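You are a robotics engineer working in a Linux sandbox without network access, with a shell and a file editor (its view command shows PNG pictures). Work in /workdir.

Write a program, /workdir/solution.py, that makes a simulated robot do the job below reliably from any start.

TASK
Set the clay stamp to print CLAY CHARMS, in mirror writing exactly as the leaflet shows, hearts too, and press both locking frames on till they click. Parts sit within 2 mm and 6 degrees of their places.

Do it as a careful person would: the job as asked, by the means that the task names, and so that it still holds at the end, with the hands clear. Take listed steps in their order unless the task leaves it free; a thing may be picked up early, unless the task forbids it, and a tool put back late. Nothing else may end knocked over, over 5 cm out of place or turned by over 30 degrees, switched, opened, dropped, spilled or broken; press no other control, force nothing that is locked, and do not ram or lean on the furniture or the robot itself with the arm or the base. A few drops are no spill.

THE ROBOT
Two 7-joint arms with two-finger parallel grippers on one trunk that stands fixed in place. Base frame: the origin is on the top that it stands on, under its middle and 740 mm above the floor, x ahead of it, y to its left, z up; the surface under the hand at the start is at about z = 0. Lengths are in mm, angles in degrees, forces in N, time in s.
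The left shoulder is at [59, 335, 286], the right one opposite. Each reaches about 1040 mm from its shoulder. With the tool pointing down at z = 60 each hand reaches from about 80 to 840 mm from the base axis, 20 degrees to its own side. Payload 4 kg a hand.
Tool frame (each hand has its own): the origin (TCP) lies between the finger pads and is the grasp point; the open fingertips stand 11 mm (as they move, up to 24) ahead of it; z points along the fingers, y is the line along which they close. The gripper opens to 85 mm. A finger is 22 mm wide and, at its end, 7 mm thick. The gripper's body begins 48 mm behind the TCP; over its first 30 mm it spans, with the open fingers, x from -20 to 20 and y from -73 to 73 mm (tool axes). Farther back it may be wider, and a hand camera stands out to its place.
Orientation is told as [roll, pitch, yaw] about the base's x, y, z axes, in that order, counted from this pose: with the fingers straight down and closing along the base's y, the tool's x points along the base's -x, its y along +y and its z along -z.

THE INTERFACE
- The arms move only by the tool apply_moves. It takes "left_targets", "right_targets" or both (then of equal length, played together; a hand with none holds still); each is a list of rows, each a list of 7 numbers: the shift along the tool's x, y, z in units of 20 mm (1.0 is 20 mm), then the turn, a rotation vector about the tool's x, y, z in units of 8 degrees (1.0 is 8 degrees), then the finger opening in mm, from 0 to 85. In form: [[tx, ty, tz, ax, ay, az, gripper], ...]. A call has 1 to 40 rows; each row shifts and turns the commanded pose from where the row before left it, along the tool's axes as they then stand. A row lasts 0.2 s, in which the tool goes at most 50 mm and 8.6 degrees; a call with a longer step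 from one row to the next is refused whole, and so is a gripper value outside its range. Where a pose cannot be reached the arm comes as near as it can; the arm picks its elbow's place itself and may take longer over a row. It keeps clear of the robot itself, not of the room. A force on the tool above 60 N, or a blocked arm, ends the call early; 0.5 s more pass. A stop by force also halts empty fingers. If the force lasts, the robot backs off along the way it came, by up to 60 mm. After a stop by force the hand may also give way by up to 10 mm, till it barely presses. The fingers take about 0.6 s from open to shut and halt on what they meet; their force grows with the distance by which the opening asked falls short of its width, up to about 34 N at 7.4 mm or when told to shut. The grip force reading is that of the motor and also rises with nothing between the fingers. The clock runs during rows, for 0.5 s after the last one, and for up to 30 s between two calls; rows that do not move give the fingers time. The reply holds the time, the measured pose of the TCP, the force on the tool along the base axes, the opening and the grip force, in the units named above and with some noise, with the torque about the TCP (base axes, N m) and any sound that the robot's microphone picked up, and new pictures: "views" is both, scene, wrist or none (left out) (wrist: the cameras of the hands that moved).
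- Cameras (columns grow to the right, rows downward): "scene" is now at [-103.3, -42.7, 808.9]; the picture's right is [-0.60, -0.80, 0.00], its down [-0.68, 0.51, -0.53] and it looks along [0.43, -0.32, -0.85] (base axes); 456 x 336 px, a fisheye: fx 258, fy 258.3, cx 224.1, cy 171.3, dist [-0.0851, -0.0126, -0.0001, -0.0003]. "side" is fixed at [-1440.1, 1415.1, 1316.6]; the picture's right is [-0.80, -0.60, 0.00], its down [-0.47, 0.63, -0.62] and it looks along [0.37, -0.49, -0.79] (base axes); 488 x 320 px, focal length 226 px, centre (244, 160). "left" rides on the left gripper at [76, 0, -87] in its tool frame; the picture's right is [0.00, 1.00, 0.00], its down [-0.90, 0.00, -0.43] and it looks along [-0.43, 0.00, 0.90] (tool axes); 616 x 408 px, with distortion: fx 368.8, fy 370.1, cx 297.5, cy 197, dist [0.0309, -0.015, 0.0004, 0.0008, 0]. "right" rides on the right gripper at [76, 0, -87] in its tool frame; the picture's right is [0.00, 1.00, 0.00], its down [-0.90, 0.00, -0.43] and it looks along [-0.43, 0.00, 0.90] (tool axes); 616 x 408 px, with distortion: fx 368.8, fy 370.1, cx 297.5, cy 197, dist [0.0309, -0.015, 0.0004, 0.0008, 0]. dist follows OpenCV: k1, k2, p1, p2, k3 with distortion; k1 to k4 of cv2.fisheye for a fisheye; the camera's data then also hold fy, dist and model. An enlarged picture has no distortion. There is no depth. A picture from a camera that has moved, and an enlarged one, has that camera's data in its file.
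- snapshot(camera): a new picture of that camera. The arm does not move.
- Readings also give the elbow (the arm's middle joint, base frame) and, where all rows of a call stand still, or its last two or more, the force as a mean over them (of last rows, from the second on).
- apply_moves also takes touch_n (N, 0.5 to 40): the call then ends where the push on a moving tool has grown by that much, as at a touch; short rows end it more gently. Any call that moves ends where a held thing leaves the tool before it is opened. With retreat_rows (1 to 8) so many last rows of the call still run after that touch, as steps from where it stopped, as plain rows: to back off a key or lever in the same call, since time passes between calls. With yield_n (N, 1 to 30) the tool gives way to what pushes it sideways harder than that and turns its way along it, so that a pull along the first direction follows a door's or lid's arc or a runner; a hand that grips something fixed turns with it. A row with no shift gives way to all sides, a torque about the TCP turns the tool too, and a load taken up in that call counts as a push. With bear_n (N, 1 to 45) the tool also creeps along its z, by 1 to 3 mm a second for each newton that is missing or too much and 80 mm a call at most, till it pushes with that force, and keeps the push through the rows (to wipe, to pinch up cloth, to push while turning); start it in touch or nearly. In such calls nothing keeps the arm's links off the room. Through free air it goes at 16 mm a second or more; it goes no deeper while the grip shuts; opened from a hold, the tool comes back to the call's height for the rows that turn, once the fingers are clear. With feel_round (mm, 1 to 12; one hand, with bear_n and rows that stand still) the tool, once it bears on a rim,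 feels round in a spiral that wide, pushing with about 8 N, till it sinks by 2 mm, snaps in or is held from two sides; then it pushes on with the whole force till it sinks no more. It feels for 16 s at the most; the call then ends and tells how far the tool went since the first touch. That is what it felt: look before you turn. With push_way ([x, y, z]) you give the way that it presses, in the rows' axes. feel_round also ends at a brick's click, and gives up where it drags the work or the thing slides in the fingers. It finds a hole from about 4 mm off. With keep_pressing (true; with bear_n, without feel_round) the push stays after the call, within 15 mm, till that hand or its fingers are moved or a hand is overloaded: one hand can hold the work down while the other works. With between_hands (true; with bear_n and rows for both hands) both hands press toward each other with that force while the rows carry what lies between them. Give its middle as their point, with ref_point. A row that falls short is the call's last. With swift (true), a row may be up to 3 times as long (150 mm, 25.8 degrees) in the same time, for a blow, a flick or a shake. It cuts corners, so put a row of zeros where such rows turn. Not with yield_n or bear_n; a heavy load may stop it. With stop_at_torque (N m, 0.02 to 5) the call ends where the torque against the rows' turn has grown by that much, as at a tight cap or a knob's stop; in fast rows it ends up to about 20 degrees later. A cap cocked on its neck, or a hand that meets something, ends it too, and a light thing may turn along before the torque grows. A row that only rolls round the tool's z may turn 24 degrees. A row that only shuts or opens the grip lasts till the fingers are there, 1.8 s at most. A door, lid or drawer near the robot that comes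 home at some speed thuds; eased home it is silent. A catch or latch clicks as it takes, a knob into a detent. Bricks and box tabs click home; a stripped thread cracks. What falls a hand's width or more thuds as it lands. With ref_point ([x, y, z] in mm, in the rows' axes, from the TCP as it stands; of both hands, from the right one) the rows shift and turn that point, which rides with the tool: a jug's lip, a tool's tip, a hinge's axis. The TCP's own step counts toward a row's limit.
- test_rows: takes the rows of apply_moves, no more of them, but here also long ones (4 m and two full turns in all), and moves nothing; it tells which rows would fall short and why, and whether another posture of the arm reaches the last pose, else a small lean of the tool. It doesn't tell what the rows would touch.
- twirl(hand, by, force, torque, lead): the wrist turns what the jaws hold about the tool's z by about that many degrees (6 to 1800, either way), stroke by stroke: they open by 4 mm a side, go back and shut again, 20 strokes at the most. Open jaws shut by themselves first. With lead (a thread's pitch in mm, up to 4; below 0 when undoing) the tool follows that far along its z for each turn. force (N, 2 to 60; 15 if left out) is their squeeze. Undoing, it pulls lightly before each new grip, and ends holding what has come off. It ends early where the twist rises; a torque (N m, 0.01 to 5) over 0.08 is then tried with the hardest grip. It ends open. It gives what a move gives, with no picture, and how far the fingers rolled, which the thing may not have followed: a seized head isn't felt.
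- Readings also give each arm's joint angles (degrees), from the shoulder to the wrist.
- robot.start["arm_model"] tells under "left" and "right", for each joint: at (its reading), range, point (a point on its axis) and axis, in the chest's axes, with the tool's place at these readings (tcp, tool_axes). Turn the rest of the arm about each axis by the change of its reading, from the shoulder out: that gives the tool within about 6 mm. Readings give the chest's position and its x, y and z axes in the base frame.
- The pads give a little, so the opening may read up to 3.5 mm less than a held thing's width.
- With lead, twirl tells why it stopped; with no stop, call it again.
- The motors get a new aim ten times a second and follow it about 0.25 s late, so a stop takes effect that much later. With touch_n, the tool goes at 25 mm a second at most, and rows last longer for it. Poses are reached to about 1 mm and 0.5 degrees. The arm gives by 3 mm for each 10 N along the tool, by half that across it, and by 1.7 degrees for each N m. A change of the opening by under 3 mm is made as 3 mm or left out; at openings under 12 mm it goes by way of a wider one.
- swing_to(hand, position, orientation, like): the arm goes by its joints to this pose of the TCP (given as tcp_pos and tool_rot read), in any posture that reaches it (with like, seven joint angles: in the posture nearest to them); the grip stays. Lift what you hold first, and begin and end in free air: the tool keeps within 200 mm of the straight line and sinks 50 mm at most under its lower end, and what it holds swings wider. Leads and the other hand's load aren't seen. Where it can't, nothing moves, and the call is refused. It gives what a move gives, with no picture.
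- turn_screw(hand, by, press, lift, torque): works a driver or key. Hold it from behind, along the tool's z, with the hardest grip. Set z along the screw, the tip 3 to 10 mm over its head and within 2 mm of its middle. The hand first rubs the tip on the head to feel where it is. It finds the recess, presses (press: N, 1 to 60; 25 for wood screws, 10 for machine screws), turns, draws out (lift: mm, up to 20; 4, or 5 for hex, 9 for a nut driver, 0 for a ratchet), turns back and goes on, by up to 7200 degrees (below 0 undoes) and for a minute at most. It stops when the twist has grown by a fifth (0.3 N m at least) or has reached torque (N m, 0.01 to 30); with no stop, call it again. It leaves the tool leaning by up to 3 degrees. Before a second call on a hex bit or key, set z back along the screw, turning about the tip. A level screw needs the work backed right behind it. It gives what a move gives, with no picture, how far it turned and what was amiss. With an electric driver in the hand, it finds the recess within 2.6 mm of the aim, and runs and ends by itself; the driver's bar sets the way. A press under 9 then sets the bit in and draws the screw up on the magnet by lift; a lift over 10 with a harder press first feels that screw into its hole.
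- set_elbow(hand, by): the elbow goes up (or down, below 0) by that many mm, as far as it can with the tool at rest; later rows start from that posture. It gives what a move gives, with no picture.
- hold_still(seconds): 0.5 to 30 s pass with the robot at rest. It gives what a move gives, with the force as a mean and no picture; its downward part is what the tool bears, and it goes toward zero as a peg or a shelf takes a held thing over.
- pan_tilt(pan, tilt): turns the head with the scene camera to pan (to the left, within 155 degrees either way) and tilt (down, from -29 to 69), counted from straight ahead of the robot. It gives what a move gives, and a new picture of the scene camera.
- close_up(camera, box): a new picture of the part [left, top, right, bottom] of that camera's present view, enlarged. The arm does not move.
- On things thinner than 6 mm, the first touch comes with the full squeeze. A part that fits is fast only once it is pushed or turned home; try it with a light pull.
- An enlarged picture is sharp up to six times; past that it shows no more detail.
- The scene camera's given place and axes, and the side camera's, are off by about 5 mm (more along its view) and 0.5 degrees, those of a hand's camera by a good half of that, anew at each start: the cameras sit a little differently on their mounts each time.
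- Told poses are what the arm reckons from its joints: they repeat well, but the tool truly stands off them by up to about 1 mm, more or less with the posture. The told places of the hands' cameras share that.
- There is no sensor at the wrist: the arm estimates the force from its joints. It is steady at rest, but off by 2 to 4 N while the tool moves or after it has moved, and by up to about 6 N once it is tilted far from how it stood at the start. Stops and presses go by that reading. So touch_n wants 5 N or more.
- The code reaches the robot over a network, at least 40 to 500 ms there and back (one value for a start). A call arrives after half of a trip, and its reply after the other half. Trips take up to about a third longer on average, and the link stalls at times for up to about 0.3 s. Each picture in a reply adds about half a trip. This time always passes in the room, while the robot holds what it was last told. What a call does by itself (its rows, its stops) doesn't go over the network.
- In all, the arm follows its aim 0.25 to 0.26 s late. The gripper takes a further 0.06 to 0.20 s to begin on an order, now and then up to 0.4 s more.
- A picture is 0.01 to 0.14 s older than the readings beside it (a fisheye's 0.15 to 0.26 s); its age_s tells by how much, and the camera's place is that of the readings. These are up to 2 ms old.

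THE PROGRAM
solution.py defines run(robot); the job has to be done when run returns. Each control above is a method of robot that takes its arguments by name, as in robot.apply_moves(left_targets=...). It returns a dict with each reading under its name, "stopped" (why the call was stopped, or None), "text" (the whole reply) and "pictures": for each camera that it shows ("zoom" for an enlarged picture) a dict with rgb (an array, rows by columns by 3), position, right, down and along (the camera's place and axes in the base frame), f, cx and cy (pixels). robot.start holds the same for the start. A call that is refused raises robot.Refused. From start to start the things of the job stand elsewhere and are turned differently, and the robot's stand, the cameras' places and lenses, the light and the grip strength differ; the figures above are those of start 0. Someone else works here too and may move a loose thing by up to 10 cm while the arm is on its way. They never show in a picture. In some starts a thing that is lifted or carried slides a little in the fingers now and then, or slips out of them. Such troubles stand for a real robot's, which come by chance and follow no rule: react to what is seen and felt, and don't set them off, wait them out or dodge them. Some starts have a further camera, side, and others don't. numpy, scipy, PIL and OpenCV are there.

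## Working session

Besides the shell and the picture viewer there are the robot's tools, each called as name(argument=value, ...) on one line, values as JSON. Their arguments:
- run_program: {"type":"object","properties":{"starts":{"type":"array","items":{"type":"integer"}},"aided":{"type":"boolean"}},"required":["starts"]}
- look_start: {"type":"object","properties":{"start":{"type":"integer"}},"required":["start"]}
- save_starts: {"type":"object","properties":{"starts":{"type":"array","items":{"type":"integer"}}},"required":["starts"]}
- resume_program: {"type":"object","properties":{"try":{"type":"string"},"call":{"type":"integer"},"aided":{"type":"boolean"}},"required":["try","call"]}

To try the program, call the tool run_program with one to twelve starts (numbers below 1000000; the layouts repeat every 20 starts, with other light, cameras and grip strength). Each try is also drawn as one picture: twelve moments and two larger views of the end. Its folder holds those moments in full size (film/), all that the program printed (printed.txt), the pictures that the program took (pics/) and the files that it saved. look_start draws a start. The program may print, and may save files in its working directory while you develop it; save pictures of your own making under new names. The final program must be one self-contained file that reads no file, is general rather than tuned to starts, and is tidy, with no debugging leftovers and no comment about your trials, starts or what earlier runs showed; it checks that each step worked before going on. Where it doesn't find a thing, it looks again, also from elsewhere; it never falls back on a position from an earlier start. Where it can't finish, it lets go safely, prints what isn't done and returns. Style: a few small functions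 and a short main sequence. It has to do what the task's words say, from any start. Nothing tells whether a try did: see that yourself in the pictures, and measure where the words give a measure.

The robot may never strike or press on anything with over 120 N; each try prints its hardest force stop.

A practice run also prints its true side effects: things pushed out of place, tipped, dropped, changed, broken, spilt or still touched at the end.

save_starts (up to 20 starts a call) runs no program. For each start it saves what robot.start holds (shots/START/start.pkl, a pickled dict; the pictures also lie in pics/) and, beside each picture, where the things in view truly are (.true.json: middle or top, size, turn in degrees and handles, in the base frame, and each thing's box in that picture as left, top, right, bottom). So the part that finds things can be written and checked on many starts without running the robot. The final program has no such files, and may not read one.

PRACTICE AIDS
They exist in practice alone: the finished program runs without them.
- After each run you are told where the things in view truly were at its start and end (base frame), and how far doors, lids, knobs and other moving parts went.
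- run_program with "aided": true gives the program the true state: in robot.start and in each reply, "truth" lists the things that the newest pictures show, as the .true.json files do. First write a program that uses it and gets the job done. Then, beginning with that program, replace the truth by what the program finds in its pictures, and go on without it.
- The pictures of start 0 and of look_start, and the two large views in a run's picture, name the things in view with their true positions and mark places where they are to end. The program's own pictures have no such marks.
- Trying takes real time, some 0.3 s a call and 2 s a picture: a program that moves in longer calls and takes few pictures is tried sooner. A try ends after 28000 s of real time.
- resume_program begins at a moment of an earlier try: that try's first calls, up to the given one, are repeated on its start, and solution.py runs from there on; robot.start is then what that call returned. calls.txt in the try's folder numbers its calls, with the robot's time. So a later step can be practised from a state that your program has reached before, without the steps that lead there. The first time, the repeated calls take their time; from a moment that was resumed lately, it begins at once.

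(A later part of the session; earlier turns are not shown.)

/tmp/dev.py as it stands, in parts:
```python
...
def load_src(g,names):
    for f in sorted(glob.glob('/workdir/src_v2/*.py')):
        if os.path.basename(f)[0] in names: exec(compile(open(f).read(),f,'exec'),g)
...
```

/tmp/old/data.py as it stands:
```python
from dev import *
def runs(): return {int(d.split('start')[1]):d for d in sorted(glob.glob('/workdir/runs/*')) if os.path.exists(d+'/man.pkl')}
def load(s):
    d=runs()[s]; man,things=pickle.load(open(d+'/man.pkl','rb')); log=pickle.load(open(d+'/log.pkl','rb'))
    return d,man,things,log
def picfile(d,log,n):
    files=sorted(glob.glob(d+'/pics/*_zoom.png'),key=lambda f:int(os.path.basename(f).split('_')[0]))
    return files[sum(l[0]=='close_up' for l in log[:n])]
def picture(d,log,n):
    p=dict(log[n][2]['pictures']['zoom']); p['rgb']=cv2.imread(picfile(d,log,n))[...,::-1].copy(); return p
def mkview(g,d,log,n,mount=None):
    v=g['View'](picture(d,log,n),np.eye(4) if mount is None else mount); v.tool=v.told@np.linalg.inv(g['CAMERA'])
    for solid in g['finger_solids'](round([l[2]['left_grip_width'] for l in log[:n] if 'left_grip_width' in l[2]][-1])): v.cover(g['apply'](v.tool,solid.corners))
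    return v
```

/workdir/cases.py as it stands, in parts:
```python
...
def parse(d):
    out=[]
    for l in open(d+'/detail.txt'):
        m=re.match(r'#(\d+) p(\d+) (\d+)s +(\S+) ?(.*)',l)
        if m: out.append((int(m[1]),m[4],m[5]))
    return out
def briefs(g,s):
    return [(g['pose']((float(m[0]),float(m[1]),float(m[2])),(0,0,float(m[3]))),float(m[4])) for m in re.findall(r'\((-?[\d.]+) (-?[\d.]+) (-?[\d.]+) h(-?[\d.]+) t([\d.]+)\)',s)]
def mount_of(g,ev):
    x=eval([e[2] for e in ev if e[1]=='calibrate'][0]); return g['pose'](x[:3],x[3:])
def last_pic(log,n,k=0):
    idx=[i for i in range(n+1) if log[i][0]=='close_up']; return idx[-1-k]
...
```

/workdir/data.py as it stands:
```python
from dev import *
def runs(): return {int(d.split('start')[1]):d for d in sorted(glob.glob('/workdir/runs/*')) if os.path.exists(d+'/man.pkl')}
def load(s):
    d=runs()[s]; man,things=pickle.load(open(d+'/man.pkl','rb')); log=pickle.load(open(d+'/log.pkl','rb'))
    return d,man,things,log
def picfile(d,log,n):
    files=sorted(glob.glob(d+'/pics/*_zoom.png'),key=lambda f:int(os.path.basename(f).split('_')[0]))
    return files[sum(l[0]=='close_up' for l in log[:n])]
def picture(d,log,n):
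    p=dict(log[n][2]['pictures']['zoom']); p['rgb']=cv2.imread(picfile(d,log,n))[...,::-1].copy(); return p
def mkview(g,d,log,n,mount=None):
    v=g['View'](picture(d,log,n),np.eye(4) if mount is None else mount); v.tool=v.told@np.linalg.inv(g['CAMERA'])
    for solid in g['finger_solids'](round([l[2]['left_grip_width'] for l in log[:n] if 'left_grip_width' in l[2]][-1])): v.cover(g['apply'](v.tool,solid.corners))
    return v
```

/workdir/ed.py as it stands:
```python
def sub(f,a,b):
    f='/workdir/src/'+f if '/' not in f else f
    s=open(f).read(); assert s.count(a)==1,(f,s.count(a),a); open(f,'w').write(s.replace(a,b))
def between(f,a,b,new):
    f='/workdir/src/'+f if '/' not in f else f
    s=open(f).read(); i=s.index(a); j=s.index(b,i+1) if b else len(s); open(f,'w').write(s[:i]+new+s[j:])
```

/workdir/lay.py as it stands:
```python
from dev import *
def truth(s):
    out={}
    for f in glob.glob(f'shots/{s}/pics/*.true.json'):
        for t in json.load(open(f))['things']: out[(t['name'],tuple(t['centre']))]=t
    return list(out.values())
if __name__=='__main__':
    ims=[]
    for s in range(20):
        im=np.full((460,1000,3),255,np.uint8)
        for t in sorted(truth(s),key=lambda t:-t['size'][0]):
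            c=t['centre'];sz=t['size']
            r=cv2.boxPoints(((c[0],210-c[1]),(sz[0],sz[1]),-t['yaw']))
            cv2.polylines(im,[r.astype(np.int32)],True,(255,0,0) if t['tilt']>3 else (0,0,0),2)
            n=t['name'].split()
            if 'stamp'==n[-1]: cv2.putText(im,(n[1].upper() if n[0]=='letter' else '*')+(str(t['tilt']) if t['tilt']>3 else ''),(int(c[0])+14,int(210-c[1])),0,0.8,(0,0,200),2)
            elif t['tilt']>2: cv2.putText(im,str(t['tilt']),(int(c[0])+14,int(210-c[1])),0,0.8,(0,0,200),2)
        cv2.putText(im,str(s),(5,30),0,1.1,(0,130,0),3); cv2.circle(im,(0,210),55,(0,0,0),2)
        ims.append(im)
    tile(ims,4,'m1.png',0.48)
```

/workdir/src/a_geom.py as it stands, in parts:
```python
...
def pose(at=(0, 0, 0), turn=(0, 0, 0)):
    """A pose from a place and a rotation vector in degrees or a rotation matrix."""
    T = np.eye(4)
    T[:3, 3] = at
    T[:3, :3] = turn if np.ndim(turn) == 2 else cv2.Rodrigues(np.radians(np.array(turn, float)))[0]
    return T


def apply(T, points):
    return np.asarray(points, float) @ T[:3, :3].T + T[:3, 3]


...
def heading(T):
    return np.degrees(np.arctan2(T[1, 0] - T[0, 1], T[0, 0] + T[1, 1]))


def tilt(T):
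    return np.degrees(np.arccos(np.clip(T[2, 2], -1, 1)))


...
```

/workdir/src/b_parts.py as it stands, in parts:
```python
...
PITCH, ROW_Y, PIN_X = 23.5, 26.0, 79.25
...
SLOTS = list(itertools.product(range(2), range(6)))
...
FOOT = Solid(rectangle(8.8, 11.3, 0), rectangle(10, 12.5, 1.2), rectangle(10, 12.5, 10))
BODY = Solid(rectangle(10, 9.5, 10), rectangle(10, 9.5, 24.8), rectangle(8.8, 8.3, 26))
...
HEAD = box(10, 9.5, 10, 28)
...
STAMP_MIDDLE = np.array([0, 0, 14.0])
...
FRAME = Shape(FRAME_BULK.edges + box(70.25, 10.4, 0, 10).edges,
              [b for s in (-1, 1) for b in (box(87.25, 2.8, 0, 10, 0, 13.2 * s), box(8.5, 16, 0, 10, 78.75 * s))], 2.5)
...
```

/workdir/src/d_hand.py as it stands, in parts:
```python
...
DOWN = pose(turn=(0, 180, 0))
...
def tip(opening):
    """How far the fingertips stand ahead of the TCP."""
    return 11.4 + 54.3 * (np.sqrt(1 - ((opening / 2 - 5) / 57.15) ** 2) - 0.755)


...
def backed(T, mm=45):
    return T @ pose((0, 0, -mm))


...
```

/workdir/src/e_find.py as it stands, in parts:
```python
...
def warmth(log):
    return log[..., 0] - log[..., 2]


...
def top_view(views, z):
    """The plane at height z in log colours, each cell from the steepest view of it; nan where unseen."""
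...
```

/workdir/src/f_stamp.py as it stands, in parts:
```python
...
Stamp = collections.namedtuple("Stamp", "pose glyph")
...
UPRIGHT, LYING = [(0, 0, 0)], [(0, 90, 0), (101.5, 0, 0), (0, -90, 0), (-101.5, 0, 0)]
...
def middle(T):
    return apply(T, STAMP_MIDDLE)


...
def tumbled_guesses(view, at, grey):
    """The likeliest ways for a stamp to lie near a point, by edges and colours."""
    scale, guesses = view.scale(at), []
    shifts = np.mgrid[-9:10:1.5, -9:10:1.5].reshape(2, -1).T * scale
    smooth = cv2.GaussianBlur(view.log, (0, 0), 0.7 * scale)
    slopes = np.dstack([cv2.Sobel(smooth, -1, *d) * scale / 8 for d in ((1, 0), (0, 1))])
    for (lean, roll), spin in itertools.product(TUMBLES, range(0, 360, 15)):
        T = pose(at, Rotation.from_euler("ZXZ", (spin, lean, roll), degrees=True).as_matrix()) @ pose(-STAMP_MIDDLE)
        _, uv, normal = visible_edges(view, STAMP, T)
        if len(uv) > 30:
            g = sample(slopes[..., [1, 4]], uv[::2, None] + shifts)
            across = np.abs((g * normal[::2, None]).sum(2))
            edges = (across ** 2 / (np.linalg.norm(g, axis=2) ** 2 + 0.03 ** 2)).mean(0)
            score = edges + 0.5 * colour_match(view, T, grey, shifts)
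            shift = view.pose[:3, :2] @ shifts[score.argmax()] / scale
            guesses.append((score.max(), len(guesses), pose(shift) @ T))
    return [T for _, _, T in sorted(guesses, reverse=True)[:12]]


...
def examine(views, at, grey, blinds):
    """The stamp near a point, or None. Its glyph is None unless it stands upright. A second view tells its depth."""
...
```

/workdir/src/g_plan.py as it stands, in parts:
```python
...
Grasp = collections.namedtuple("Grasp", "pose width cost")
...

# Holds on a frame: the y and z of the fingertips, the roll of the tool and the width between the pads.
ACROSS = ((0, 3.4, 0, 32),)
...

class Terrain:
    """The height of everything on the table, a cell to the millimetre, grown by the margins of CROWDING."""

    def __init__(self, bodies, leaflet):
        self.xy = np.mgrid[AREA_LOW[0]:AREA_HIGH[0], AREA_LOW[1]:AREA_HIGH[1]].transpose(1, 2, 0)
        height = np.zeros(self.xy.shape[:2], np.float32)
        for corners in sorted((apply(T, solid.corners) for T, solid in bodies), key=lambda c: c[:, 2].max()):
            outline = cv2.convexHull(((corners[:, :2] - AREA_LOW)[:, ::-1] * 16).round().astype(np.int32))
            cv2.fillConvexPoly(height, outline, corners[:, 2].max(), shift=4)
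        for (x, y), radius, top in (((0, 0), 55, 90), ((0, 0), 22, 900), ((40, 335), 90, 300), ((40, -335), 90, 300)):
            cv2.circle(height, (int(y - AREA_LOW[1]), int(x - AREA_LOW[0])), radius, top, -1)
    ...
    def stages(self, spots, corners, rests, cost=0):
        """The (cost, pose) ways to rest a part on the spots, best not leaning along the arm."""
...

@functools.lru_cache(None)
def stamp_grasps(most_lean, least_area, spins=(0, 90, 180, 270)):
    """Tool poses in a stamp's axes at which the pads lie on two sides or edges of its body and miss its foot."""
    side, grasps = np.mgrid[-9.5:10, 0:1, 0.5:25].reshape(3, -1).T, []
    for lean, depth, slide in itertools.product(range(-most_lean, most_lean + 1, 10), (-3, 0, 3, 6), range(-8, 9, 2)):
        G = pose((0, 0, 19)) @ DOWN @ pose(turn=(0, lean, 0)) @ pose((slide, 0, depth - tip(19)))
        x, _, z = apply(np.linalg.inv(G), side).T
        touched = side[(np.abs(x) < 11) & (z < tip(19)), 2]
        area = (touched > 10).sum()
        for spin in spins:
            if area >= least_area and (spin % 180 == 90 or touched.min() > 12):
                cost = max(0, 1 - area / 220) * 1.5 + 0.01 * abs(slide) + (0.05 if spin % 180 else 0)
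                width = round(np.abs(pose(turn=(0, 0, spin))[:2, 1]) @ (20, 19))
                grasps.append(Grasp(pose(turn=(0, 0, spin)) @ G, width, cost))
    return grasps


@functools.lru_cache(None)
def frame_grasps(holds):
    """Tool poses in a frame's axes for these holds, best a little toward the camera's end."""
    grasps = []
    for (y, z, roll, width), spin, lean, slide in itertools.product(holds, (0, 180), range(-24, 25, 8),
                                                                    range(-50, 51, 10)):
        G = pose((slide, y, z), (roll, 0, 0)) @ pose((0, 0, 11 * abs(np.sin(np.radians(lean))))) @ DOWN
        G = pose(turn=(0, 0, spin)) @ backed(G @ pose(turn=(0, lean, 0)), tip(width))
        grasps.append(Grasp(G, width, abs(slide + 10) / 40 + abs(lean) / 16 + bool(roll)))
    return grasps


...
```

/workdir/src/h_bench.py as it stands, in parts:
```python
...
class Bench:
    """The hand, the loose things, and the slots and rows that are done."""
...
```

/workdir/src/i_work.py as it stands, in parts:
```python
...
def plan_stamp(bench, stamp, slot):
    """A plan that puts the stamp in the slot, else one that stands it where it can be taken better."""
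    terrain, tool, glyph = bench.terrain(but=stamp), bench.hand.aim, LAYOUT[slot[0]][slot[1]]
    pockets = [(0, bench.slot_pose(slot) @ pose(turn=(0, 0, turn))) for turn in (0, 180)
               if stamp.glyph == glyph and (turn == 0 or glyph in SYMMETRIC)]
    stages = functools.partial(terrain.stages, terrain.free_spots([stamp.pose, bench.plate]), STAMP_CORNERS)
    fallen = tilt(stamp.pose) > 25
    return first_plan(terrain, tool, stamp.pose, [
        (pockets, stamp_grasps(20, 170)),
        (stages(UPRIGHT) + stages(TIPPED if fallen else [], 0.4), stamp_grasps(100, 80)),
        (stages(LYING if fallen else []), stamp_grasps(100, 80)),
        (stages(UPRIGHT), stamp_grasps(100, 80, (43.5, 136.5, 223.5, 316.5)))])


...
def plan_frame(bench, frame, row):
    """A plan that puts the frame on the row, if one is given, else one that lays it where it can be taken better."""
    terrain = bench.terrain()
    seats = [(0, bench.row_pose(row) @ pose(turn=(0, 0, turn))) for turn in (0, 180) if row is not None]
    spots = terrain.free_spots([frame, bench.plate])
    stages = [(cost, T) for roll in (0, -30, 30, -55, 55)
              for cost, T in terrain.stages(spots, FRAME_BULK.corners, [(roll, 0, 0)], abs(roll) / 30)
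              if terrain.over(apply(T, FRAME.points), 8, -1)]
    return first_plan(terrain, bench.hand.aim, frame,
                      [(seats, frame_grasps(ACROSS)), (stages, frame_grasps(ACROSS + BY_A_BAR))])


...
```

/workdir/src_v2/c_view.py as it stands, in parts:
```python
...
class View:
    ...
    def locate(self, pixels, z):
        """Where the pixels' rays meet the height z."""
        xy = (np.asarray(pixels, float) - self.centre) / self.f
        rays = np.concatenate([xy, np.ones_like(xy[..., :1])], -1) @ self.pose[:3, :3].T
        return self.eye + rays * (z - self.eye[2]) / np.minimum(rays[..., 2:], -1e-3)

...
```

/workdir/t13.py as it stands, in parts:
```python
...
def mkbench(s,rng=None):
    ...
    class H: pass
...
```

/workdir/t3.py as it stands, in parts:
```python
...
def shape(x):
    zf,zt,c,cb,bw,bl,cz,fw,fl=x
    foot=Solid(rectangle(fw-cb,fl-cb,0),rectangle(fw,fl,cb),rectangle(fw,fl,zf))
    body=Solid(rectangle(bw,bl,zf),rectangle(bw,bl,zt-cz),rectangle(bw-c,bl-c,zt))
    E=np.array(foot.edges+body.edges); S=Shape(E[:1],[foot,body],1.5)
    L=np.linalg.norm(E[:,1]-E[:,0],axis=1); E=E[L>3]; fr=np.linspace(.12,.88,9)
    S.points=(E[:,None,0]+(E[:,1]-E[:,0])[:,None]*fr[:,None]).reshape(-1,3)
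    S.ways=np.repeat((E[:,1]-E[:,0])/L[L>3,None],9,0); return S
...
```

```bash
cd /workdir && sed -n 20,60p runs/022_start66/detail.txt | cut -c1-170; grep -A12 "^#265" runs/022_start75/detail.txt | cut -c1-220 | head -40;  grep -B6 "^#265" runs/022_start75/detail.txt | cut -c1-220 | head
```

```text
#44 p24 82s survey plate (470.0 -40.0 9.0 h179.7 t0.0) stamps L(201,-131) T(251,-98) R(172,-73) *(275,-50) C(350,56) C(315,-110) S(354,-131) A(593,-94) A(595,30) Y(806,-1
#44 p24 82s plan_stamp (0, 0) * direct=True cost 0.3 open 31 lean 0 -> (528.6 -66.3 17.0 h179.7 t0.0)
#49 p26 97s examine 2 ('*', '(273.9 -51.3 9.0 h-78.0 t0.0)') q0.88
#49 p26 97s plan_stamp (0, 0) * direct=True cost 0.2 open 31 lean 0 -> (528.6 -66.3 17.0 h179.7 t0.0)
#53 p26 105s take True width 18.9 force [0.6, -0.4, -1.8]
#58 p27 115s fit_plate [ 0.4  0.4  0.1 -0. ] q0.78
#60 p28 117s measure_load [-0.8 -0.   0.4  0.5 -0.5  0.3] q0.82
#60 p28 117s fit_plate [-0.2 -0.9 -0.2 -0. ] q0.97
#62 p28 122s    stopped: stopped in row 11 (left hand): the force on the tool changed by as much as was asked; the  [2.2, 1.6, 2.6]
#63 p28 131s    stopped: stopped in row 5 (left hand): it sank and bears again, or is held from two sides; the comm [4.1, -0.1, 2.9]
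#63 p28 131s press (8,) moved [-1.1  0.4 -8. ] force [4.1, -0.1, 2.9]
#63 p28 131s lower True off [ 0.2 -0.3  0.3 -0.   0.8  0.6] force [4.1, -0.1, 2.9]
#68 p29 136s seated True q0.85
#68 p29 136s plan_stamp (0, 1) Y direct=False cost 0.9 open 32 lean 30 -> (620.0 180.0 0.0 h-150.0 t0.0)
#72 p31 141s examine 2 ('Y', '(805.4 -101.5 9.0 h-106.0 t0.0)') q0.91
#72 p31 141s plan_stamp (0, 1) Y direct=False cost 0.8 open 32 lean 30 -> (615.0 180.0 0.0 h-150.0 t0.0)
#76 p31 150s take True width 20.1 force [0.6, -1.8, -1.7]
#85 p31 175s lower True off [-0.6  1.8 -0.1  0.2 -0.2 -0.1] force [3.2, -1.7, 5.0]
#88 p31 179s plan_stamp (0, 1) Y direct=True cost 0.5 open 31 lean 0 -> (505.0 -65.7 16.9 h179.7 t0.0)
#93 p33 186s examine 2 ('Y', '(618.4 178.7 0.0 h-150.6 t0.0)') q0.90
#93 p33 186s plan_stamp (0, 1) Y direct=True cost 0.3 open 31 lean 0 -> (505.0 -65.7 16.9 h179.7 t0.0)
#97 p33 195s take True width 18.9 force [2.3, 0.2, -0.4]
#100 p34 199s fit_plate [-0.3  0.4  0.1  0.1] q0.70
#102 p35 201s measure_load [ 1.4  1.2  0.  -0.3  0.5 -0.2] q0.88
#102 p35 201s fit_plate [0.1 0.2 0.1 0.1] q0.77
#104 p35 206s    stopped: stopped in row 11 (left hand): the force on the tool changed by as much as was asked; the  [1.0, -1.1, 0.4]
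#105 p35 224s press (8,) moved [-0.2 -0.4 -7.9] force [-3.0, 2.2, 11.0]
#105 p35 224s lower True off [ 0.2  0.1 -0.4 -0.5  0.5 -0.9] force [-3.0, 2.2, 11.0]
#110 p36 230s seated True q0.84
#110 p36 230s plan_stamp (0, 2) A direct=True cost 0.5 open 31 lean 0 -> (481.8 -66.2 17.1 h179.8 t0.0)
#115 p38 237s examine 2 ('A', '(593.8 -94.6 9.0 h66.2 t0.0)') q0.89
#115 p38 237s plan_stamp (0, 2) A direct=True cost 0.4 open 31 lean 0 -> (481.8 -66.2 17.1 h179.8 t0.0)
#119 p38 245s take True width 19.2 force [1.3, 0.1, -1.1]
#125 p39 259s fit_plate [ 0.1  0.2  0.  -0.1] q0.79
#128 p40 262s measure_load [-0.5 -0.3  0.6 -0.2 -0.5 -0.3] q0.78
#128 p40 262s fit_plate [ 0.2 -0.3 -0.2 -0.1] q0.94
#130 p40 268s    stopped: stopped in row 11 (left hand): the force on the tool changed by as much as was asked; the  [1.9, 0.2, 2.0]
#131 p40 271s    stopped: stopped in row 5 (left hand): it sank and bears again, or is held from two sides; the comm [1.6, 0.1, 3.0]
#131 p40 271s press (8,) moved [-0.4  0.1 -8.4] force [1.6, 0.1, 3.0]
#131 p40 271s lower True off [-0.1  0.1  0.2  0.5  0.4 -0.1] force [1.6, 0.1, 3.0]
#136 p41 276s seated True q0.87
#265 p79 604s DROPPED at (363.5 232.5 69.1 h169.9 t51.4)
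#265 p79 604s TROUBLE in set_down test drop
#275 p83 622s fit_plate [-0.7 -0.2  0.   0.3] q0.65
#275 p83 622s survey plate (472.0 -40.7 9.1 h-179.8 t0.0) stamps T(251,-101) C(137,-53) R(219,-149) M(597,75) A(665,9) H(794,28) E(691,-99) frames ['(475.9 69.0 9.0 h0.6 t0.6)', '(411.0 -192.6 -0.5 h-54.5 t2.1)'] leaflet
#278 p84 635s fit_plate [ 0.7 -0.4 -0.2 -0.2] q0.61
#279 p85 635s seated True q0.85
#280 p86 635s seated True q0.92
#281 p87 635s seated True q0.87
#282 p88 635s seated True q0.81
#283 p89 635s seated True q0.83
#284 p90 635s seated True q0.89
#284 p90 635s inspect (set(), set())
#284 p90 635s TROUBLE in set_stamp no stamp S is in sight
#294 p94 658s fit_plate [-0.7  0.2  0.1 -0. ] q0.62
#243 p76 552s lower True off [ 0.2  0.   0.1 -0.2  0.5  0.1] force [0.5, -1.2, 2.4]
#248 p77 558s seated True q0.83
#248 p77 558s plan_stamp (1, 0) None direct=False cost 2.4 open 32 lean 41 -> (463.1 176.8 3.5 h150.0 t18.0)
#257 p79 582s examine 2 (None, '(462.8 140.8 14.3 h149.8 t101.6)') q0.89
#257 p79 582s plan_stamp (1, 0) None direct=False cost 2.2 open 32 lean 42 -> (463.1 176.8 3.5 h150.0 t18.0)
#261 p79 596s take True width 20.1 force [-1.1, 0.4, -0.1]
#265 p79 604s DROPPED at (363.5 232.5 69.1 h169.9 t51.4)
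#265 p79 604s TROUBLE in set_down test drop
```

```bash
cd /workdir && cat > t42.py <<'E'
# crude resting poses of stamps dropped on the plate
from t13 import *
rng=np.random.default_rng(1)
skin=np.concatenate([FOOT.skin(1.5),BODY.skin(1.5)])-STAMP_MIDDLE
def field(filled):
    X,Y=np.mgrid[-150:150:0.5,-110:110:0.5]; H=np.zeros(X.shape)
    H[(abs(X)<90)&(abs(Y)<52)]=18
    for r,c in SLOTS:
        x,y=(c-2.5)*PITCH,ROW_Y*(1-2*r)
        H[(abs(X-x)<10.8)&(abs(Y-y)<13.3)]=18 if (r,c) in filled else 8
        if (r,c) in filled: H[(abs(X-x)<10)&(abs(Y-y)<9.5)]=35
    for x in (-PIN_X,PIN_X):
        for y in (-ROW_Y,ROW_Y): H[np.hypot(X-x,Y-y)<3]=26
    return H
def rest(H,xy,R):
    p=skin@R.T; i=np.clip(((p[:,0]+xy[0]+150)*2).astype(int),0,599); j=np.clip(((p[:,1]+xy[1]+110)*2).astype(int),0,439)
    return (H[i,j]-p[:,2]).max()
out=[]
for k in range(150):
    filled=set(SLOTS[:rng.integers(0,12)]); H=field(filled)
    xy=rng.uniform((-90,-45),(90,45)); R=(pose(turn=rng.normal(0,35,3))@pose(turn=(0,0,rng.uniform(0,360))))[:3,:3]; z=rest(H,xy,R)
    for it in range(2500):
        s=rng.choice([0.3,1,2]); x2=xy+rng.normal(0,0.4*s,2); R2=pose(turn=rng.normal(0,1.5*s,3))[:3,:3]@R; z2=rest(H,x2,R2)
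        if z2<z-0.02: xy,R,z=x2,R2,z2
    out.append((filled,pose((*xy,z),R)@pose(-STAMP_MIDDLE)))
pickle.dump(out,open('t42.pkl','wb'))
E
cat > t43.py <<'E'
from t13 import *
cases=pickle.load(open('t42.pkl','rb')); a,n=map(int,sys.argv[1:3]); bad=0; tot=0
only=eval(sys.argv[3]) if len(sys.argv)>3 else None
for k,(filled,P) in list(enumerate(cases))[a::n]:
    if only and k not in only: continue
    b=mkbench(k%20); b.filled=filled; T=b.plate@P; t0=time.time(); tot+=1
    desc='%d n%d at %s eul %s'%(k,len(filled),middle(P).round(),np.round(Rotation.from_matrix(P[:3,:3]).as_euler('ZXZ',degrees=True)))
    try:
        plan,direct=plan_stamp(b,Stamp(T,None),SLOTS[len(filled)])
        if only: print(desc,'cost %.1f w %d lean %.0f -> t%.0f lean %.0f'%(plan.cost,plan.grasp.width,tilt(T@plan.grasp.pose@DOWN),tilt(plan.target),tilt(plan.target@plan.grasp.pose@DOWN)),'%.1fs'%(time.time()-t0))
    except Trouble as e: print(desc,e,'%.1fs'%(time.time()-t0),flush=True); bad+=1
print(bad,'of',tot)
E
export OMP_NUM_THREADS=1; time python t42.py && (python t43.py 0 2 > o1.txt 2>&1 & python t43.py 1 2 > o2.txt 2>&1; wait); cat o1.txt o2.txt | grep -v -i warn
```

```text
0 n5 at [ 90. -66.  10.] eul [112.  90. -90.] a part can't be reached 2.0s
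6 n9 at [51. -2. 29.] eul [-95. 101.   0.] a part can't be reached 4.5s
28 n3 at [-103.    5.   12.] eul [-55. 180. -46.] a part can't be reached 0.4s
42 n9 at [ 13. -38.  28.] eul [-84.  90.  90.] a part can't be reached 2.3s
50 n8 at [-43.  -0.  28.] eul [-171.   90.   90.] a part can't be reached 2.4s
60 n9 at [-40.  -0.  29.] eul [105. 101. 180.] a part can't be reached 4.0s
62 n7 at [20. -5. 28.] eul [-103.   90.   90.] a part can't be reached 2.2s
68 n4 at [36. 21. 24.] eul [ -1.  68. 180.] a part can't be reached 6.3s
72 n9 at [-12.   0.  28.] eul [ -3.  90. -90.] a part can't be reached 2.1s
88 n5 at [108.  -3.  10.] eul [-134.   90.  -90.] a part can't be reached 1.3s
90 n8 at [-70.   2.  28.] eul [ 75.  90. -90.] a part can't be reached 2.2s
98 n3 at [ 1.  5. 29.] eul [110. 101.  -0.] a part can't be reached 4.9s
100 n3 at [ 14. -24.  22.] eul [ -89.  134. -180.] a part can't be reached 2.0s
104 n5 at [ 4. -0. 28.] eul [-111.   90.   90.] a part can't be reached 2.0s
110 n7 at [ 4.  0. 28.] eul [87. 90. 90.] a part can't be reached 2.3s
112 n7 at [-12. -27.  27.] eul [-29. 104. -26.] a part can't be reached 3.5s
120 n0 at [ 2. 67. 10.] eul [ 91.  90. -90.] a part can't be reached 1.4s
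122 n5 at [61. 30. 26.] eul [-179.  118.  -45.] a part can't be reached 3.3s
128 n8 at [-48.   1.  30.] eul [-69. 180. 128.] a part can't be reached 0.3s
130 n4 at [ 5. 76. 10.] eul [-63.  90. -90.] a part can't be reached 1.3s
20 of 75
9 n11 at [38. -0. 33.] eul [ 101.   98. -134.] a part can't be reached 4.9s
11 n2 at [110.  -5.  10.] eul [-136.   90.   90.] a part can't be reached 1.8s
47 n1 at [-105.   -1.   11.] eul [159. 101.   0.] a part can't be reached 3.5s
53 n2 at [-75.  51.  28.] eul [109.  90.  89.] a part can't be reached 2.2s
59 n6 at [-15.  76.  11.] eul [179. 101.  -0.] a part can't be reached 3.2s
75 n7 at [ 1. -6. 28.] eul [-160.   90.   90.] a part can't be reached 2.3s
95 n7 at [-34. -29.  23.] eul [178. 133. -90.] a part can't be reached 0.8s
97 n10 at [46.  4. 29.] eul [ 83. 101. 180.] a part can't be reached 4.6s
105 n9 at [11. 50. 30.] eul [ -5. 180. -15.] a part can't be reached 0.3s
115 n6 at [-74.  -5.  28.] eul [-141.   90.  -90.] a part can't be reached 2.4s
121 n9 at [ 9.  1. 29.] eul [122. 101.   0.] a part can't be reached 4.2s
127 n7 at [-34. -27.  27.] eul [-13.  82. 112.] a part can't be reached 2.5s
12 of 75
real	1m15.516s
user	1m14.919s
sys	0m0.497s
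```

```bash
cd /workdir && python - <<'E'
from ed import *
sub('g_plan.py','''@functools.lru_cache(None)
def frame_grasps(holds):''','''@functools.lru_cache(None)
def stamp_pinches():
    """Tool poses in a stamp's axes that take it by any two opposite faces, from any side."""
    skin, grasps = np.concatenate([FOOT.skin(1.5), HEAD.skin(1.5)]), []
    ways = [(0, 0, 0), (0, 0, 90), (0, 0, 180), (0, 0, -90), (90, 0, 0), (-90, 0, 0)]
    for way, roll, slide, depth in itertools.product(ways, range(0, 360, 15), range(-9, 10, 3), (-5, -2, 1, 5)):
        G = pose(STAMP_MIDDLE, way) @ pose(turn=(0, roll, 0)) @ pose((slide, 0, depth))
        x, y, z = apply(np.linalg.inv(G), skin).T
        y = y[(np.abs(x) < 11) & (z < 0)]
        touch = min((y > y.max() - 0.7).sum(), (y < y.min() + 0.7).sum()) if len(y) else 0
        if touch >= 12:
            width = round(np.ptp(y))
            G = backed(G @ pose((0, (y.max() + y.min()) / 2, 0)), tip(width))
            grasps.append(Grasp(G, width, 20 / touch + 0.03 * abs(slide)))
    return grasps


@functools.lru_cache(None)
def frame_grasps(holds):''')
sub('i_work.py','''        (stages(UPRIGHT), stamp_grasps(100, 80, (43.5, 136.5, 223.5, 316.5)))])''','''        (stages(UPRIGHT), stamp_grasps(100, 80, (43.5, 136.5, 223.5, 316.5))),
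        (stages(UPRIGHT) + stages(LYING, 0.4) + stages([stamp.pose[:3, :3]], 3), stamp_pinches())])''')
E
export OMP_NUM_THREADS=1; L="[0,6,28,42,50,60,62,68,72,88,90,98,100,104,110,112,120,122,128,130,9,11,47,53,59,75,95,97,105,115,121,127]"; (python t43.py 0 2 $L > o1.txt 2>&1 & python t43.py 1 2 $L > o2.txt 2>&1; wait); cat o1.txt o2.txt | grep -v -i warn
```

```text
0 n5 at [ 90. -66.  10.] eul [112.  90. -90.] cost 1.4 w 28 lean 0 -> t90 lean 0 3.5s
6 n9 at [51. -2. 29.] eul [-95. 101.   0.] cost 1.6 w 28 lean 11 -> t102 lean 12 4.0s
28 n3 at [-103.    5.   12.] eul [-55. 180. -46.] cost 3.9 w 25 lean 30 -> t90 lean 60 3.0s
42 n9 at [ 13. -38.  28.] eul [-84.  90.  90.] cost 1.4 w 25 lean 0 -> t90 lean 0 2.5s
50 n8 at [-43.  -0.  28.] eul [-171.   90.   90.] cost 3.3 w 25 lean 0 -> t90 lean 0 2.7s
60 n9 at [-40.  -0.  29.] eul [105. 101. 180.] cost 2.7 w 28 lean 11 -> t102 lean 12 3.8s
62 n7 at [20. -5. 28.] eul [-103.   90.   90.] cost 1.7 w 28 lean 0 -> t90 lean 0 3.2s
68 n4 at [36. 21. 24.] eul [ -1.  68. 180.] a part can't be reached 10.4s
72 n9 at [-12.   0.  28.] eul [ -3.  90. -90.] cost 2.3 w 25 lean 0 -> t90 lean 0 2.6s
88 n5 at [108.  -3.  10.] eul [-134.   90.  -90.] cost 6.3 w 28 lean 30 -> t90 lean 30 5.4s
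90 n8 at [-70.   2.  28.] eul [ 75.  90. -90.] cost 2.2 w 28 lean 0 -> t90 lean 0 3.3s
98 n3 at [ 1.  5. 29.] eul [110. 101.  -0.] cost 1.8 w 28 lean 11 -> t102 lean 12 3.9s
100 n3 at [ 14. -24.  22.] eul [ -89.  134. -180.] cost 1.0 w 20 lean 14 -> t102 lean 19 2.5s
104 n5 at [ 4. -0. 28.] eul [-111.   90.   90.] cost 2.4 w 28 lean 0 -> t90 lean 0 3.2s
110 n7 at [ 4.  0. 28.] eul [87. 90. 90.] cost 1.8 w 28 lean 0 -> t90 lean 0 2.7s
112 n7 at [-12. -27.  27.] eul [-29. 104. -26.] cost 1.6 w 20 lean 29 -> t102 lean 19 3.2s
120 n0 at [ 2. 67. 10.] eul [ 91.  90. -90.] cost 1.6 w 28 lean 0 -> t90 lean 0 1.9s
122 n5 at [61. 30. 26.] eul [-179.  118.  -45.] cost 4.4 w 28 lean 31 -> t90 lean 30 4.3s
128 n8 at [-48.   1.  30.] eul [-69. 180. 128.] cost 3.5 w 20 lean 45 -> t102 lean 33 2.7s
130 n4 at [ 5. 76. 10.] eul [-63.  90. -90.] cost 1.8 w 28 lean 0 -> t90 lean 0 1.7s
1 of 20
9 n11 at [38. -0. 33.] eul [ 101.   98. -134.] cost 3.0 w 28 lean 18 -> t102 lean 32 7.1s
11 n2 at [110.  -5.  10.] eul [-136.   90.   90.] cost 3.1 w 25 lean 0 -> t90 lean 0 3.3s
47 n1 at [-105.   -1.   11.] eul [159. 101.   0.] cost 2.5 w 28 lean 11 -> t102 lean 12 4.0s
53 n2 at [-75.  51.  28.] eul [109.  90.  89.] cost 1.2 w 28 lean 1 -> t90 lean 0 1.0s
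59 n6 at [-15.  76.  11.] eul [179. 101.  -0.] cost 1.7 w 28 lean 11 -> t102 lean 12 1.7s
75 n7 at [ 1. -6. 28.] eul [-160.   90.   90.] cost 1.6 w 25 lean 0 -> t90 lean 0 1.9s
95 n7 at [-34. -29.  23.] eul [178. 133. -90.] a part can't be reached 5.8s
97 n10 at [46.  4. 29.] eul [ 83. 101. 180.] cost 2.0 w 28 lean 11 -> t102 lean 12 4.5s
105 n9 at [11. 50. 30.] eul [ -5. 180. -15.] cost 3.3 w 20 lean 15 -> t102 lean 64 3.0s
115 n6 at [-74.  -5.  28.] eul [-141.   90.  -90.] cost 1.6 w 28 lean 0 -> t90 lean 0 3.1s
121 n9 at [ 9.  1. 29.] eul [122. 101.   0.] a part can't be reached 9.4s
127 n7 at [-34. -27.  27.] eul [-13.  82. 112.] cost 1.5 w 28 lean 11 -> t90 lean 15 2.2s
2 of 12
```

```bash
cd /workdir && cat > t44.py <<'E'
# crude resting poses of frames dropped on the plate
from t13 import *
rng=np.random.default_rng(2)
skin=np.concatenate([s.skin(2) for s in FRAME.solids])-(0,0,5)
def field(locked):
    X,Y=np.mgrid[-250:250:0.5,-250:250:0.5]; H=np.zeros(X.shape)
    H[(abs(X)<90)&(abs(Y)<52)]=18
    for x in (-PIN_X,PIN_X):
        for y in (-ROW_Y,ROW_Y): H[np.hypot(X-x,Y-y)<3]=26
    for r in locked: H[(abs(X)<87.25)&(abs(Y-ROW_Y*(1-2*r))<16)]=28
    for r,c in SLOTS:
        x,y=(c-2.5)*PITCH,ROW_Y*(1-2*r)
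        H[(abs(X-x)<10)&(abs(Y-y)<9.5)]=34; H[(abs(X-x)<7)&(abs(Y-y)<7)]=36
    return H
def rest(H,xy,R):
    p=skin@R.T; i=np.clip(((p[:,0]+xy[0]+250)*2).astype(int),0,999); j=np.clip(((p[:,1]+xy[1]+250)*2).astype(int),0,999)
    return (H[i,j]-p[:,2]).max()
out=[]
for k in range(100):
    locked={0} if k%2 else set(); H=field(locked)
    if k%4<2: xy=rng.uniform((-25,-35),(25,35)); h=rng.normal(0,3)
    else: xy=rng.uniform((-70,-80),(70,80)); h=rng.normal(0,30)
    R=(pose(turn=(0,0,h)))[:3,:3]; z=rest(H,xy,R)
    for it in range(1500):
        s=rng.choice([0.3,1,2]); x2=xy+rng.normal(0,0.15*s,2); R2=R@pose(turn=rng.normal(0,1,3)*s*(1.5,0.3,0.1))[:3,:3]; z2=rest(H,x2,R2)
        if z2<z-0.02: xy,R,z=x2,R2,z2
    out.append((locked,pose((*xy,z),R)@pose((0,0,-5))))
pickle.dump(out,open('t44.pkl','wb'))
E
cat > t45.py <<'E'
from t13 import *
cases=pickle.load(open('t44.pkl','rb')); a,n=map(int,sys.argv[1:3]); bad=0; tot=0
only=eval(sys.argv[3]) if len(sys.argv)>3 else None
for k,(locked,P) in list(enumerate(cases))[a::n]:
    if only and k not in only: continue
    b=mkbench(k%20); b.filled=set(SLOTS); b.locked=locked; b.stamps=[s for s in b.stamps if s.glyph in 'ET']; b.frames=b.frames[:1-len(locked)]; T=b.plate@P; t0=time.time(); tot+=1
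    desc='%d l%d at %s eul %s'%(k,len(locked),apply(P,(0,0,5)).round(),np.round(Rotation.from_matrix(P[:3,:3]).as_euler('xyz',degrees=True)))
    try:
        plan,direct=plan_frame(b,T,None)
        if only: print(desc,'cost %.1f w %d lean %.0f -> t%.0f lean %.0f'%(plan.cost,plan.grasp.width,tilt(T@plan.grasp.pose@DOWN),tilt(plan.target),tilt(plan.target@plan.grasp.pose@DOWN)),'%.1fs'%(time.time()-t0))
    except Trouble as e: print(desc,e,'%.1fs'%(time.time()-t0),flush=True); bad+=1
print(bad,'of',tot)
E
export OMP_NUM_THREADS=1; time python t44.py && (python t45.py 0 2 > o1.txt 2>&1 & python t45.py 1 2 > o2.txt 2>&1; wait); cat o1.txt o2.txt | grep -v -i warn
```

```text
34 l0 at [ 41. -72.  16.] eul [33. -2. 30.] a part can't be reached 4.1s
62 l0 at [-59.  66.  15.] eul [-43.   0.  33.] a part can't be reached 3.0s
2 of 50
91 l1 at [-62.  75.  15.] eul [-43.  -0.  33.] a part can't be reached 3.3s
1 of 50
real	1m15.985s
user	1m15.234s
sys	0m0.692s
```

```bash
cd /workdir && python - <<'E'
from ed import *
between('g_plan.py','# Holds on a frame','\n\nclass Terrain','''# Holds on a frame: the y and z of the fingertips, the roll of the tool, the width between the pads,
# and how far from the frame's middle they may lie.
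ACROSS, BY_AN_END = ((0, 3.4, 0, 32, 50),), ((0, 3.4, 0, 32, 85),)
BY_A_BAR = tuple((side * y, z, side * roll, width, 55) for side in (-1, 1)
                 for y, z, roll, width in ((13.2, 3.4, 0, 6), (12.6, 6.3, -15, 6), (10, 5, -90, 10)))
''')
sub('g_plan.py','''    for (y, z, roll, width), spin, lean, slide in itertools.product(holds, (0, 180), range(-24, 25, 8),
                                                                    range(-50, 51, 10)):
        G = pose((slide, y, z), (roll, 0, 0)) @ pose((0, 0, 11 * abs(np.sin(np.radians(lean))))) @ DOWN
        G = pose(turn=(0, 0, spin)) @ backed(G @ pose(turn=(0, lean, 0)), tip(width))
        grasps.append(Grasp(G, width, abs(slide + 10) / 40 + abs(lean) / 16 + bool(roll)))
''','''    for (y, z, roll, width, far), spin, lean in itertools.product(holds, (0, 180), range(-24, 25, 8)):
        for slide in range(-far, far + 1, 10):
            G = pose((slide, y, z), (roll, 0, 0)) @ pose((0, 0, 11 * abs(np.sin(np.radians(lean))))) @ DOWN
            G = pose(turn=(0, 0, spin)) @ backed(G @ pose(turn=(0, lean, 0)), tip(width))
            grasps.append(Grasp(G, width, abs(slide + 10) / 40 + abs(lean) / 16 + bool(roll)))
''')
sub('i_work.py','frame_grasps(ACROSS + BY_A_BAR)','frame_grasps(BY_AN_END + BY_A_BAR)')
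E
cat > t46.py <<'E'
from t13 import *
for dx in (0,5,10,15,25,-15):
    b=mkbench(15); b.filled=set(SLOTS); b.stamps=[s for s in b.stamps if s.glyph in 'ET']; b.frames=b.frames[:1]; T=b.plate@pose((dx,0,18))
    try:
        plan,direct=plan_frame(b,T,None); print(dx,plan.cost,plan.grasp.width,plan.grasp.pose[:3,3],tilt(T@plan.grasp.pose@DOWN))
    except Trouble as e: print(dx,e)
E
export OMP_NUM_THREADS=1; python t46.py 2>&1 | grep -v -i warn; python t45.py 0 1 "[34,62,91]" 2>&1 | grep -v -i warn; cat t38.py; python t38.py 2>&1 | tail -20
```

```text
0 5.2358 32 [94.63 -0.   29.51] 24.000000000000004
5 4.3358 32 [94.63 -0.   29.51] 24.000000000000004
10 3.275 32 [85.   -0.   27.09] 0.0
15 2.375 32 [85.   -0.   27.09] 0.0
25 2.125 32 [75.   -0.   27.09] 0.0
-15 1.975 32 [-85.     0.    27.09] 0.0
34 l0 at [ 41. -72.  16.] eul [33. -2. 30.] a part can't be reached 4.7s
62 l0 at [-59.  66.  15.] eul [-43.   0.  33.] a part can't be reached 3.8s
91 l1 at [-62.  75.  15.] eul [-43.  -0.  33.] a part can't be reached 3.8s
3 of 3
from t13 import *
def brief(T): return '(%.0f %.0f %.0f h%.0f t%.0f)'%(*T[:3,3],heading(T),tilt(T))
b=mkbench(11); b.stamps=[s for s in b.stamps if s.glyph in 'ET']; b.filled=set(SLOTS); b.frames=[]
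def P(c,r): return pose(c,Rotation.from_euler('xyz',r,degrees=True).as_matrix())@pose((0,0,-5))
for name,T,row in [('lean',P((461.7,33.3,22.5),(-35,0,4)),1),('edge',P((535.6,-186.8,12.2),(8,4.5,-22)),0),('flat',P((470,70,14),(0,0,0)),1),
    ('wall',P((470,30,14),(0,0,0)),1),('wall-',P((470,-110,14),(0,0,0)),0),('lean-',P((470,-114,22.5),(35,0,4)),0),('onedge',P((470,60,25),(90,0,10)),1),('onedge-',P((470,-140,25),(90,0,10)),0),
    ('steep',P((470,22,25),(-70,0,0)),1),('top',P((470,-40,50),(0,0,20)),None),('mid',P((470,-40,44),(90,0,0)),None),('seat',P((470,-14,32),(0,0,0)),None),('skew',P((480,-14,41),(0,6,0)),None),
    ('far',P((600,-230,5),(0,0,40)),0),('far2',P((560,-250,5),(0,0,0)),0),('far3',P((590,-170,14),(0,0,50)),0)]:
    t=time.time()
    try:
        p,d=plan_frame(b,T,row); print(name,d,'cost %.1f w%d open %d lean %.0f'%(p.cost,p.grasp.width,p.opening,tilt(T@p.grasp.pose@DOWN)),brief(p.target),'%.1fs'%(time.time()-t))
    except Trouble as e: print(name,e,'%.1fs'%(time.time()-t))
lean False cost 0.7 w6 open 18 lean 35 (465 65 9 h0 t0) 0.7s
edge True cost 1.0 w32 open 44 lean 9 (470 -66 27 h0 t0) 0.1s
flat True cost 0.1 w32 open 44 lean 0 (470 -14 27 h0 t0) 0.1s
wall False cost 0.1 w6 open 18 lean 0 (470 65 9 h0 t0) 0.4s
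wall- False cost 0.2 w6 open 18 lean 0 (330 -120 9 h-60 t0) 0.3s
lean- False cost 1.5 w6 open 18 lean 20 (330 -120 9 h-60 t0) 0.5s
onedge False cost 3.9 w10 open 22 lean 0 (577 69 22 h-30 t55) 0.5s
onedge- False cost 3.6 w10 open 22 lean 0 (334 -118 22 h-60 t55) 0.5s
steep False cost 2.8 w6 open 18 lean 55 (575 65 9 h0 t0) 0.3s
top False cost 0.3 w32 open 44 lean 0 (320 -40 9 h90 t0) 0.2s
mid False cost 3.7 w10 open 22 lean 0 (324 -38 22 h-60 t55) 0.5s
seat False cost 0.2 w32 open 44 lean 0 (470 65 9 h0 t0) 0.2s
skew False cost 0.2 w32 open 44 lean 6 (580 65 9 h0 t0) 0.2s
far False cost 1.7 w6 open 13 lean 15 (610 40 9 h0 t0) 0.8s
far2 True cost 1.6 w32 open 44 lean 16 (470 -66 27 h0 t0) 0.2s
far3 False cost 1.8 w6 open 13 lean 15 (610 40 9 h90 t0) 0.4s
```

```bash
cd /workdir && python - <<'E'
from ed import *
sub('f_stamp.py','np.mgrid[-9:10:1.5, -9:10:1.5]','np.mgrid[-12:13:2, -12:13:2]')
E
cat t24.py; export OMP_NUM_THREADS=1; (time python t39.py > o1.txt 2>&1 &  python t24.py 12 runs/021_start55 > o2.txt 2>&1; wait); cat o1.txt; tail -15 o2.txt
```

```text
from cases import *
load_src(globals(),'abcdefgh')
def brief(T): return '(%.1f %.1f %.1f h%.1f t%.1f)'%(*T[:3,3],heading(T),tilt(T))
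mode=sys.argv[1]
for d in sys.argv[2:]:
    log=pickle.load(open(d+'/log.pkl','rb')); ev=parse(d); mount=mount_of(globals(),ev); same=0
    b=Bench.__new__(Bench); b.filled=set(); b.locked=set(); b.board=pose((470,-30,0)); slot=None
    b.plate=briefs(globals(),[e[2] for e in ev if e[1]=='survey'][0])[0][0]
    idx=[i for i in range(len(log)) if log[i][0]=='close_up'][:4]
    b.grey=np.nanpercentile(warmth(top_view([mkview(globals(),d,log,i,mount) for i in idx],0)),30)
    for n,what,rest in ev:
        if what=='survey': b.plate=briefs(globals(),rest)[0][0]
        if what=='plan_stamp': slot=eval(rest[:6])
        if what=='seated' and rest.startswith('True') and n<420: b.filled.add(slot)
        if what=='examine' and rest[0] in mode:
            views=[mkview(globals(),d,log,last_pic(log,n,k),mount) for k in ((1,0) if rest[0]=='2' else (0,))]
            old=briefs(globals(),rest)
            c=np.array(views[0].rgb.shape[1::-1])/2
            if old and np.abs(views[0].project(old[0][0][:3,3]+(0,0,14))-c).max()>60: c=views[0].project(old[0][0][:3,3]+(0,0,14))
            at=views[0].locate(c,23)
            if covered(at[:2],b.plate,92,54): at=views[0].locate(c,41)
            f=set(b.filled)
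            if at[2]>30: b.filled.discard(slot)
            r=b.examine(views,at); b.filled=f
            if (r is None)==(not old) and (r is None or (np.linalg.norm(r.pose[:3,3]-old[0][0][:3,3])<1.2 and abs(tilt(r.pose)-old[0][1])<3 and repr(r.glyph) in rest[:8])): same+=1
            else: print(d[-7:],n,rest,'=>',r and (r.glyph,brief(r.pose)),flush=True)
    print(d,'same',same)
42 214 spots [[480.0, -10.0]]
    211 [483.44 -11.17  41.  ] ['1 None q0.39'] (488.1 -14.8 46.5 h-148.0 t67.4) (488.1 -14.8 46.6 h-147.9 t67.3)
42 298 spots [[458.0, -76.0], [436.0, -68.0], [486.0, -16.0]]
    287 [473.7   -4.47  41.  ] ['1 None q0.43'] (483.1 -10.8 46.4 h-147.6 t67.3) (483.2 -10.8 46.4 h-148.1 t67.5)
42 329 spots [[480.0, -8.0], [458.0, -66.0], [436.0, -66.0]]
    324 [483.91 -13.89  41.  ] ['1 None q0.43'] (488.1 -16.8 46.2 h-148.0 t67.5) (488.1 -16.8 46.2 h-148.0 t67.5)
68 170 spots [[452.0, -52.0]]
    162 [442.72 -38.72  41.  ] ['1 None q0.37'] (446.9 -47.7 46.5 h-70.7 t69.8) (446.9 -47.7 46.5 h-70.7 t69.8)
68 200 spots [[444.0, -46.0]]
    194 [451.37 -49.7   41.  ] ['1 None q0.39'] (451.4 -52.7 46.5 h-70.7 t69.8) (451.4 -52.7 46.5 h-70.7 t69.8)
68 239 spots [[444.0, -50.0]]
    225 [451.55 -48.43  41.  ] ['1 None q0.55'] (451.4 -51.2 46.5 h-70.8 t70.0) (451.4 -51.2 46.5 h-70.8 t70.0)
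73 317 spots [[564.0, -58.0]]
    315 [561.32 -61.12  41.  ] ['1 None q0.47'] (557.3 -57.5 42.4 h93.1 t100.7) (557.3 -57.5 42.4 h93.1 t100.7)
73 375 spots [[566.0, -62.0], [480.0, -8.0]]
    368 [563.15 -59.18  41.  ] ['1 None q0.53'] (557.1 -57.2 42.6 h93.1 t100.7) (557.1 -57.2 42.6 h93.1 t100.7)
73 412 spots [[566.0, -70.0], [482.0, -10.0]]
    404 [563.75 -54.92  41.  ] ['1 None q0.38'] (557.2 -56.8 42.5 h92.9 t100.7) (557.2 -56.8 42.5 h92.9 t100.7)
start55 240 2 (None, '(461.4 139.9 14.3 h150.5 t101.5)') q0.93 => None
runs/021_start55 same 42
real	3m0.931s
user	2m56.635s
sys	0m0.383s
```

```bash
cd /workdir && cat > t47.py <<'E'
from cases import *
load_src(globals(),'abcdefgh')
def brief(T): return '(%.1f %.1f %.1f h%.1f t%.1f)'%(*T[:3,3],heading(T),tilt(T))
d='runs/021_start55'; n=240
log=pickle.load(open(d+'/log.pkl','rb')); ev=parse(d); mount=mount_of(globals(),ev)
b=Bench.__new__(Bench); b.filled=set(); b.locked=set(); b.board=pose((470,-30,0))
b.plate=briefs(globals(),[e[2] for e in ev if e[1]=='survey'][0])[0][0]
idx=[i for i in range(len(log)) if log[i][0]=='close_up'][:4]
b.grey=np.nanpercentile(warmth(top_view([mkview(globals(),d,log,i,mount) for i in idx],0)),30)
views=[mkview(globals(),d,log,last_pic(log,n,k),mount) for k in (1,0)]
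c=np.array(views[0].rgb.shape[1::-1])/2
for z in (11,17,23):
    at=views[0].locate(c,z); r=b.examine(views,at); print(at,r and (brief(r.pose),middle(r.pose)))
E
export OMP_NUM_THREADS=1; python t47.py
```

```text
[466.91 152.08  11.  ] ('(461.4 139.9 14.3 h150.4 t101.5)', array([468.18, 151.84,  11.49]))
[470.81 159.21  17.  ] ('(461.4 139.9 14.3 h150.4 t101.6)', array([468.19, 151.84,  11.5 ]))
[474.72 166.33  23.  ] ('(461.4 139.9 14.3 h150.5 t101.4)', array([468.18, 151.83,  11.49]))
```

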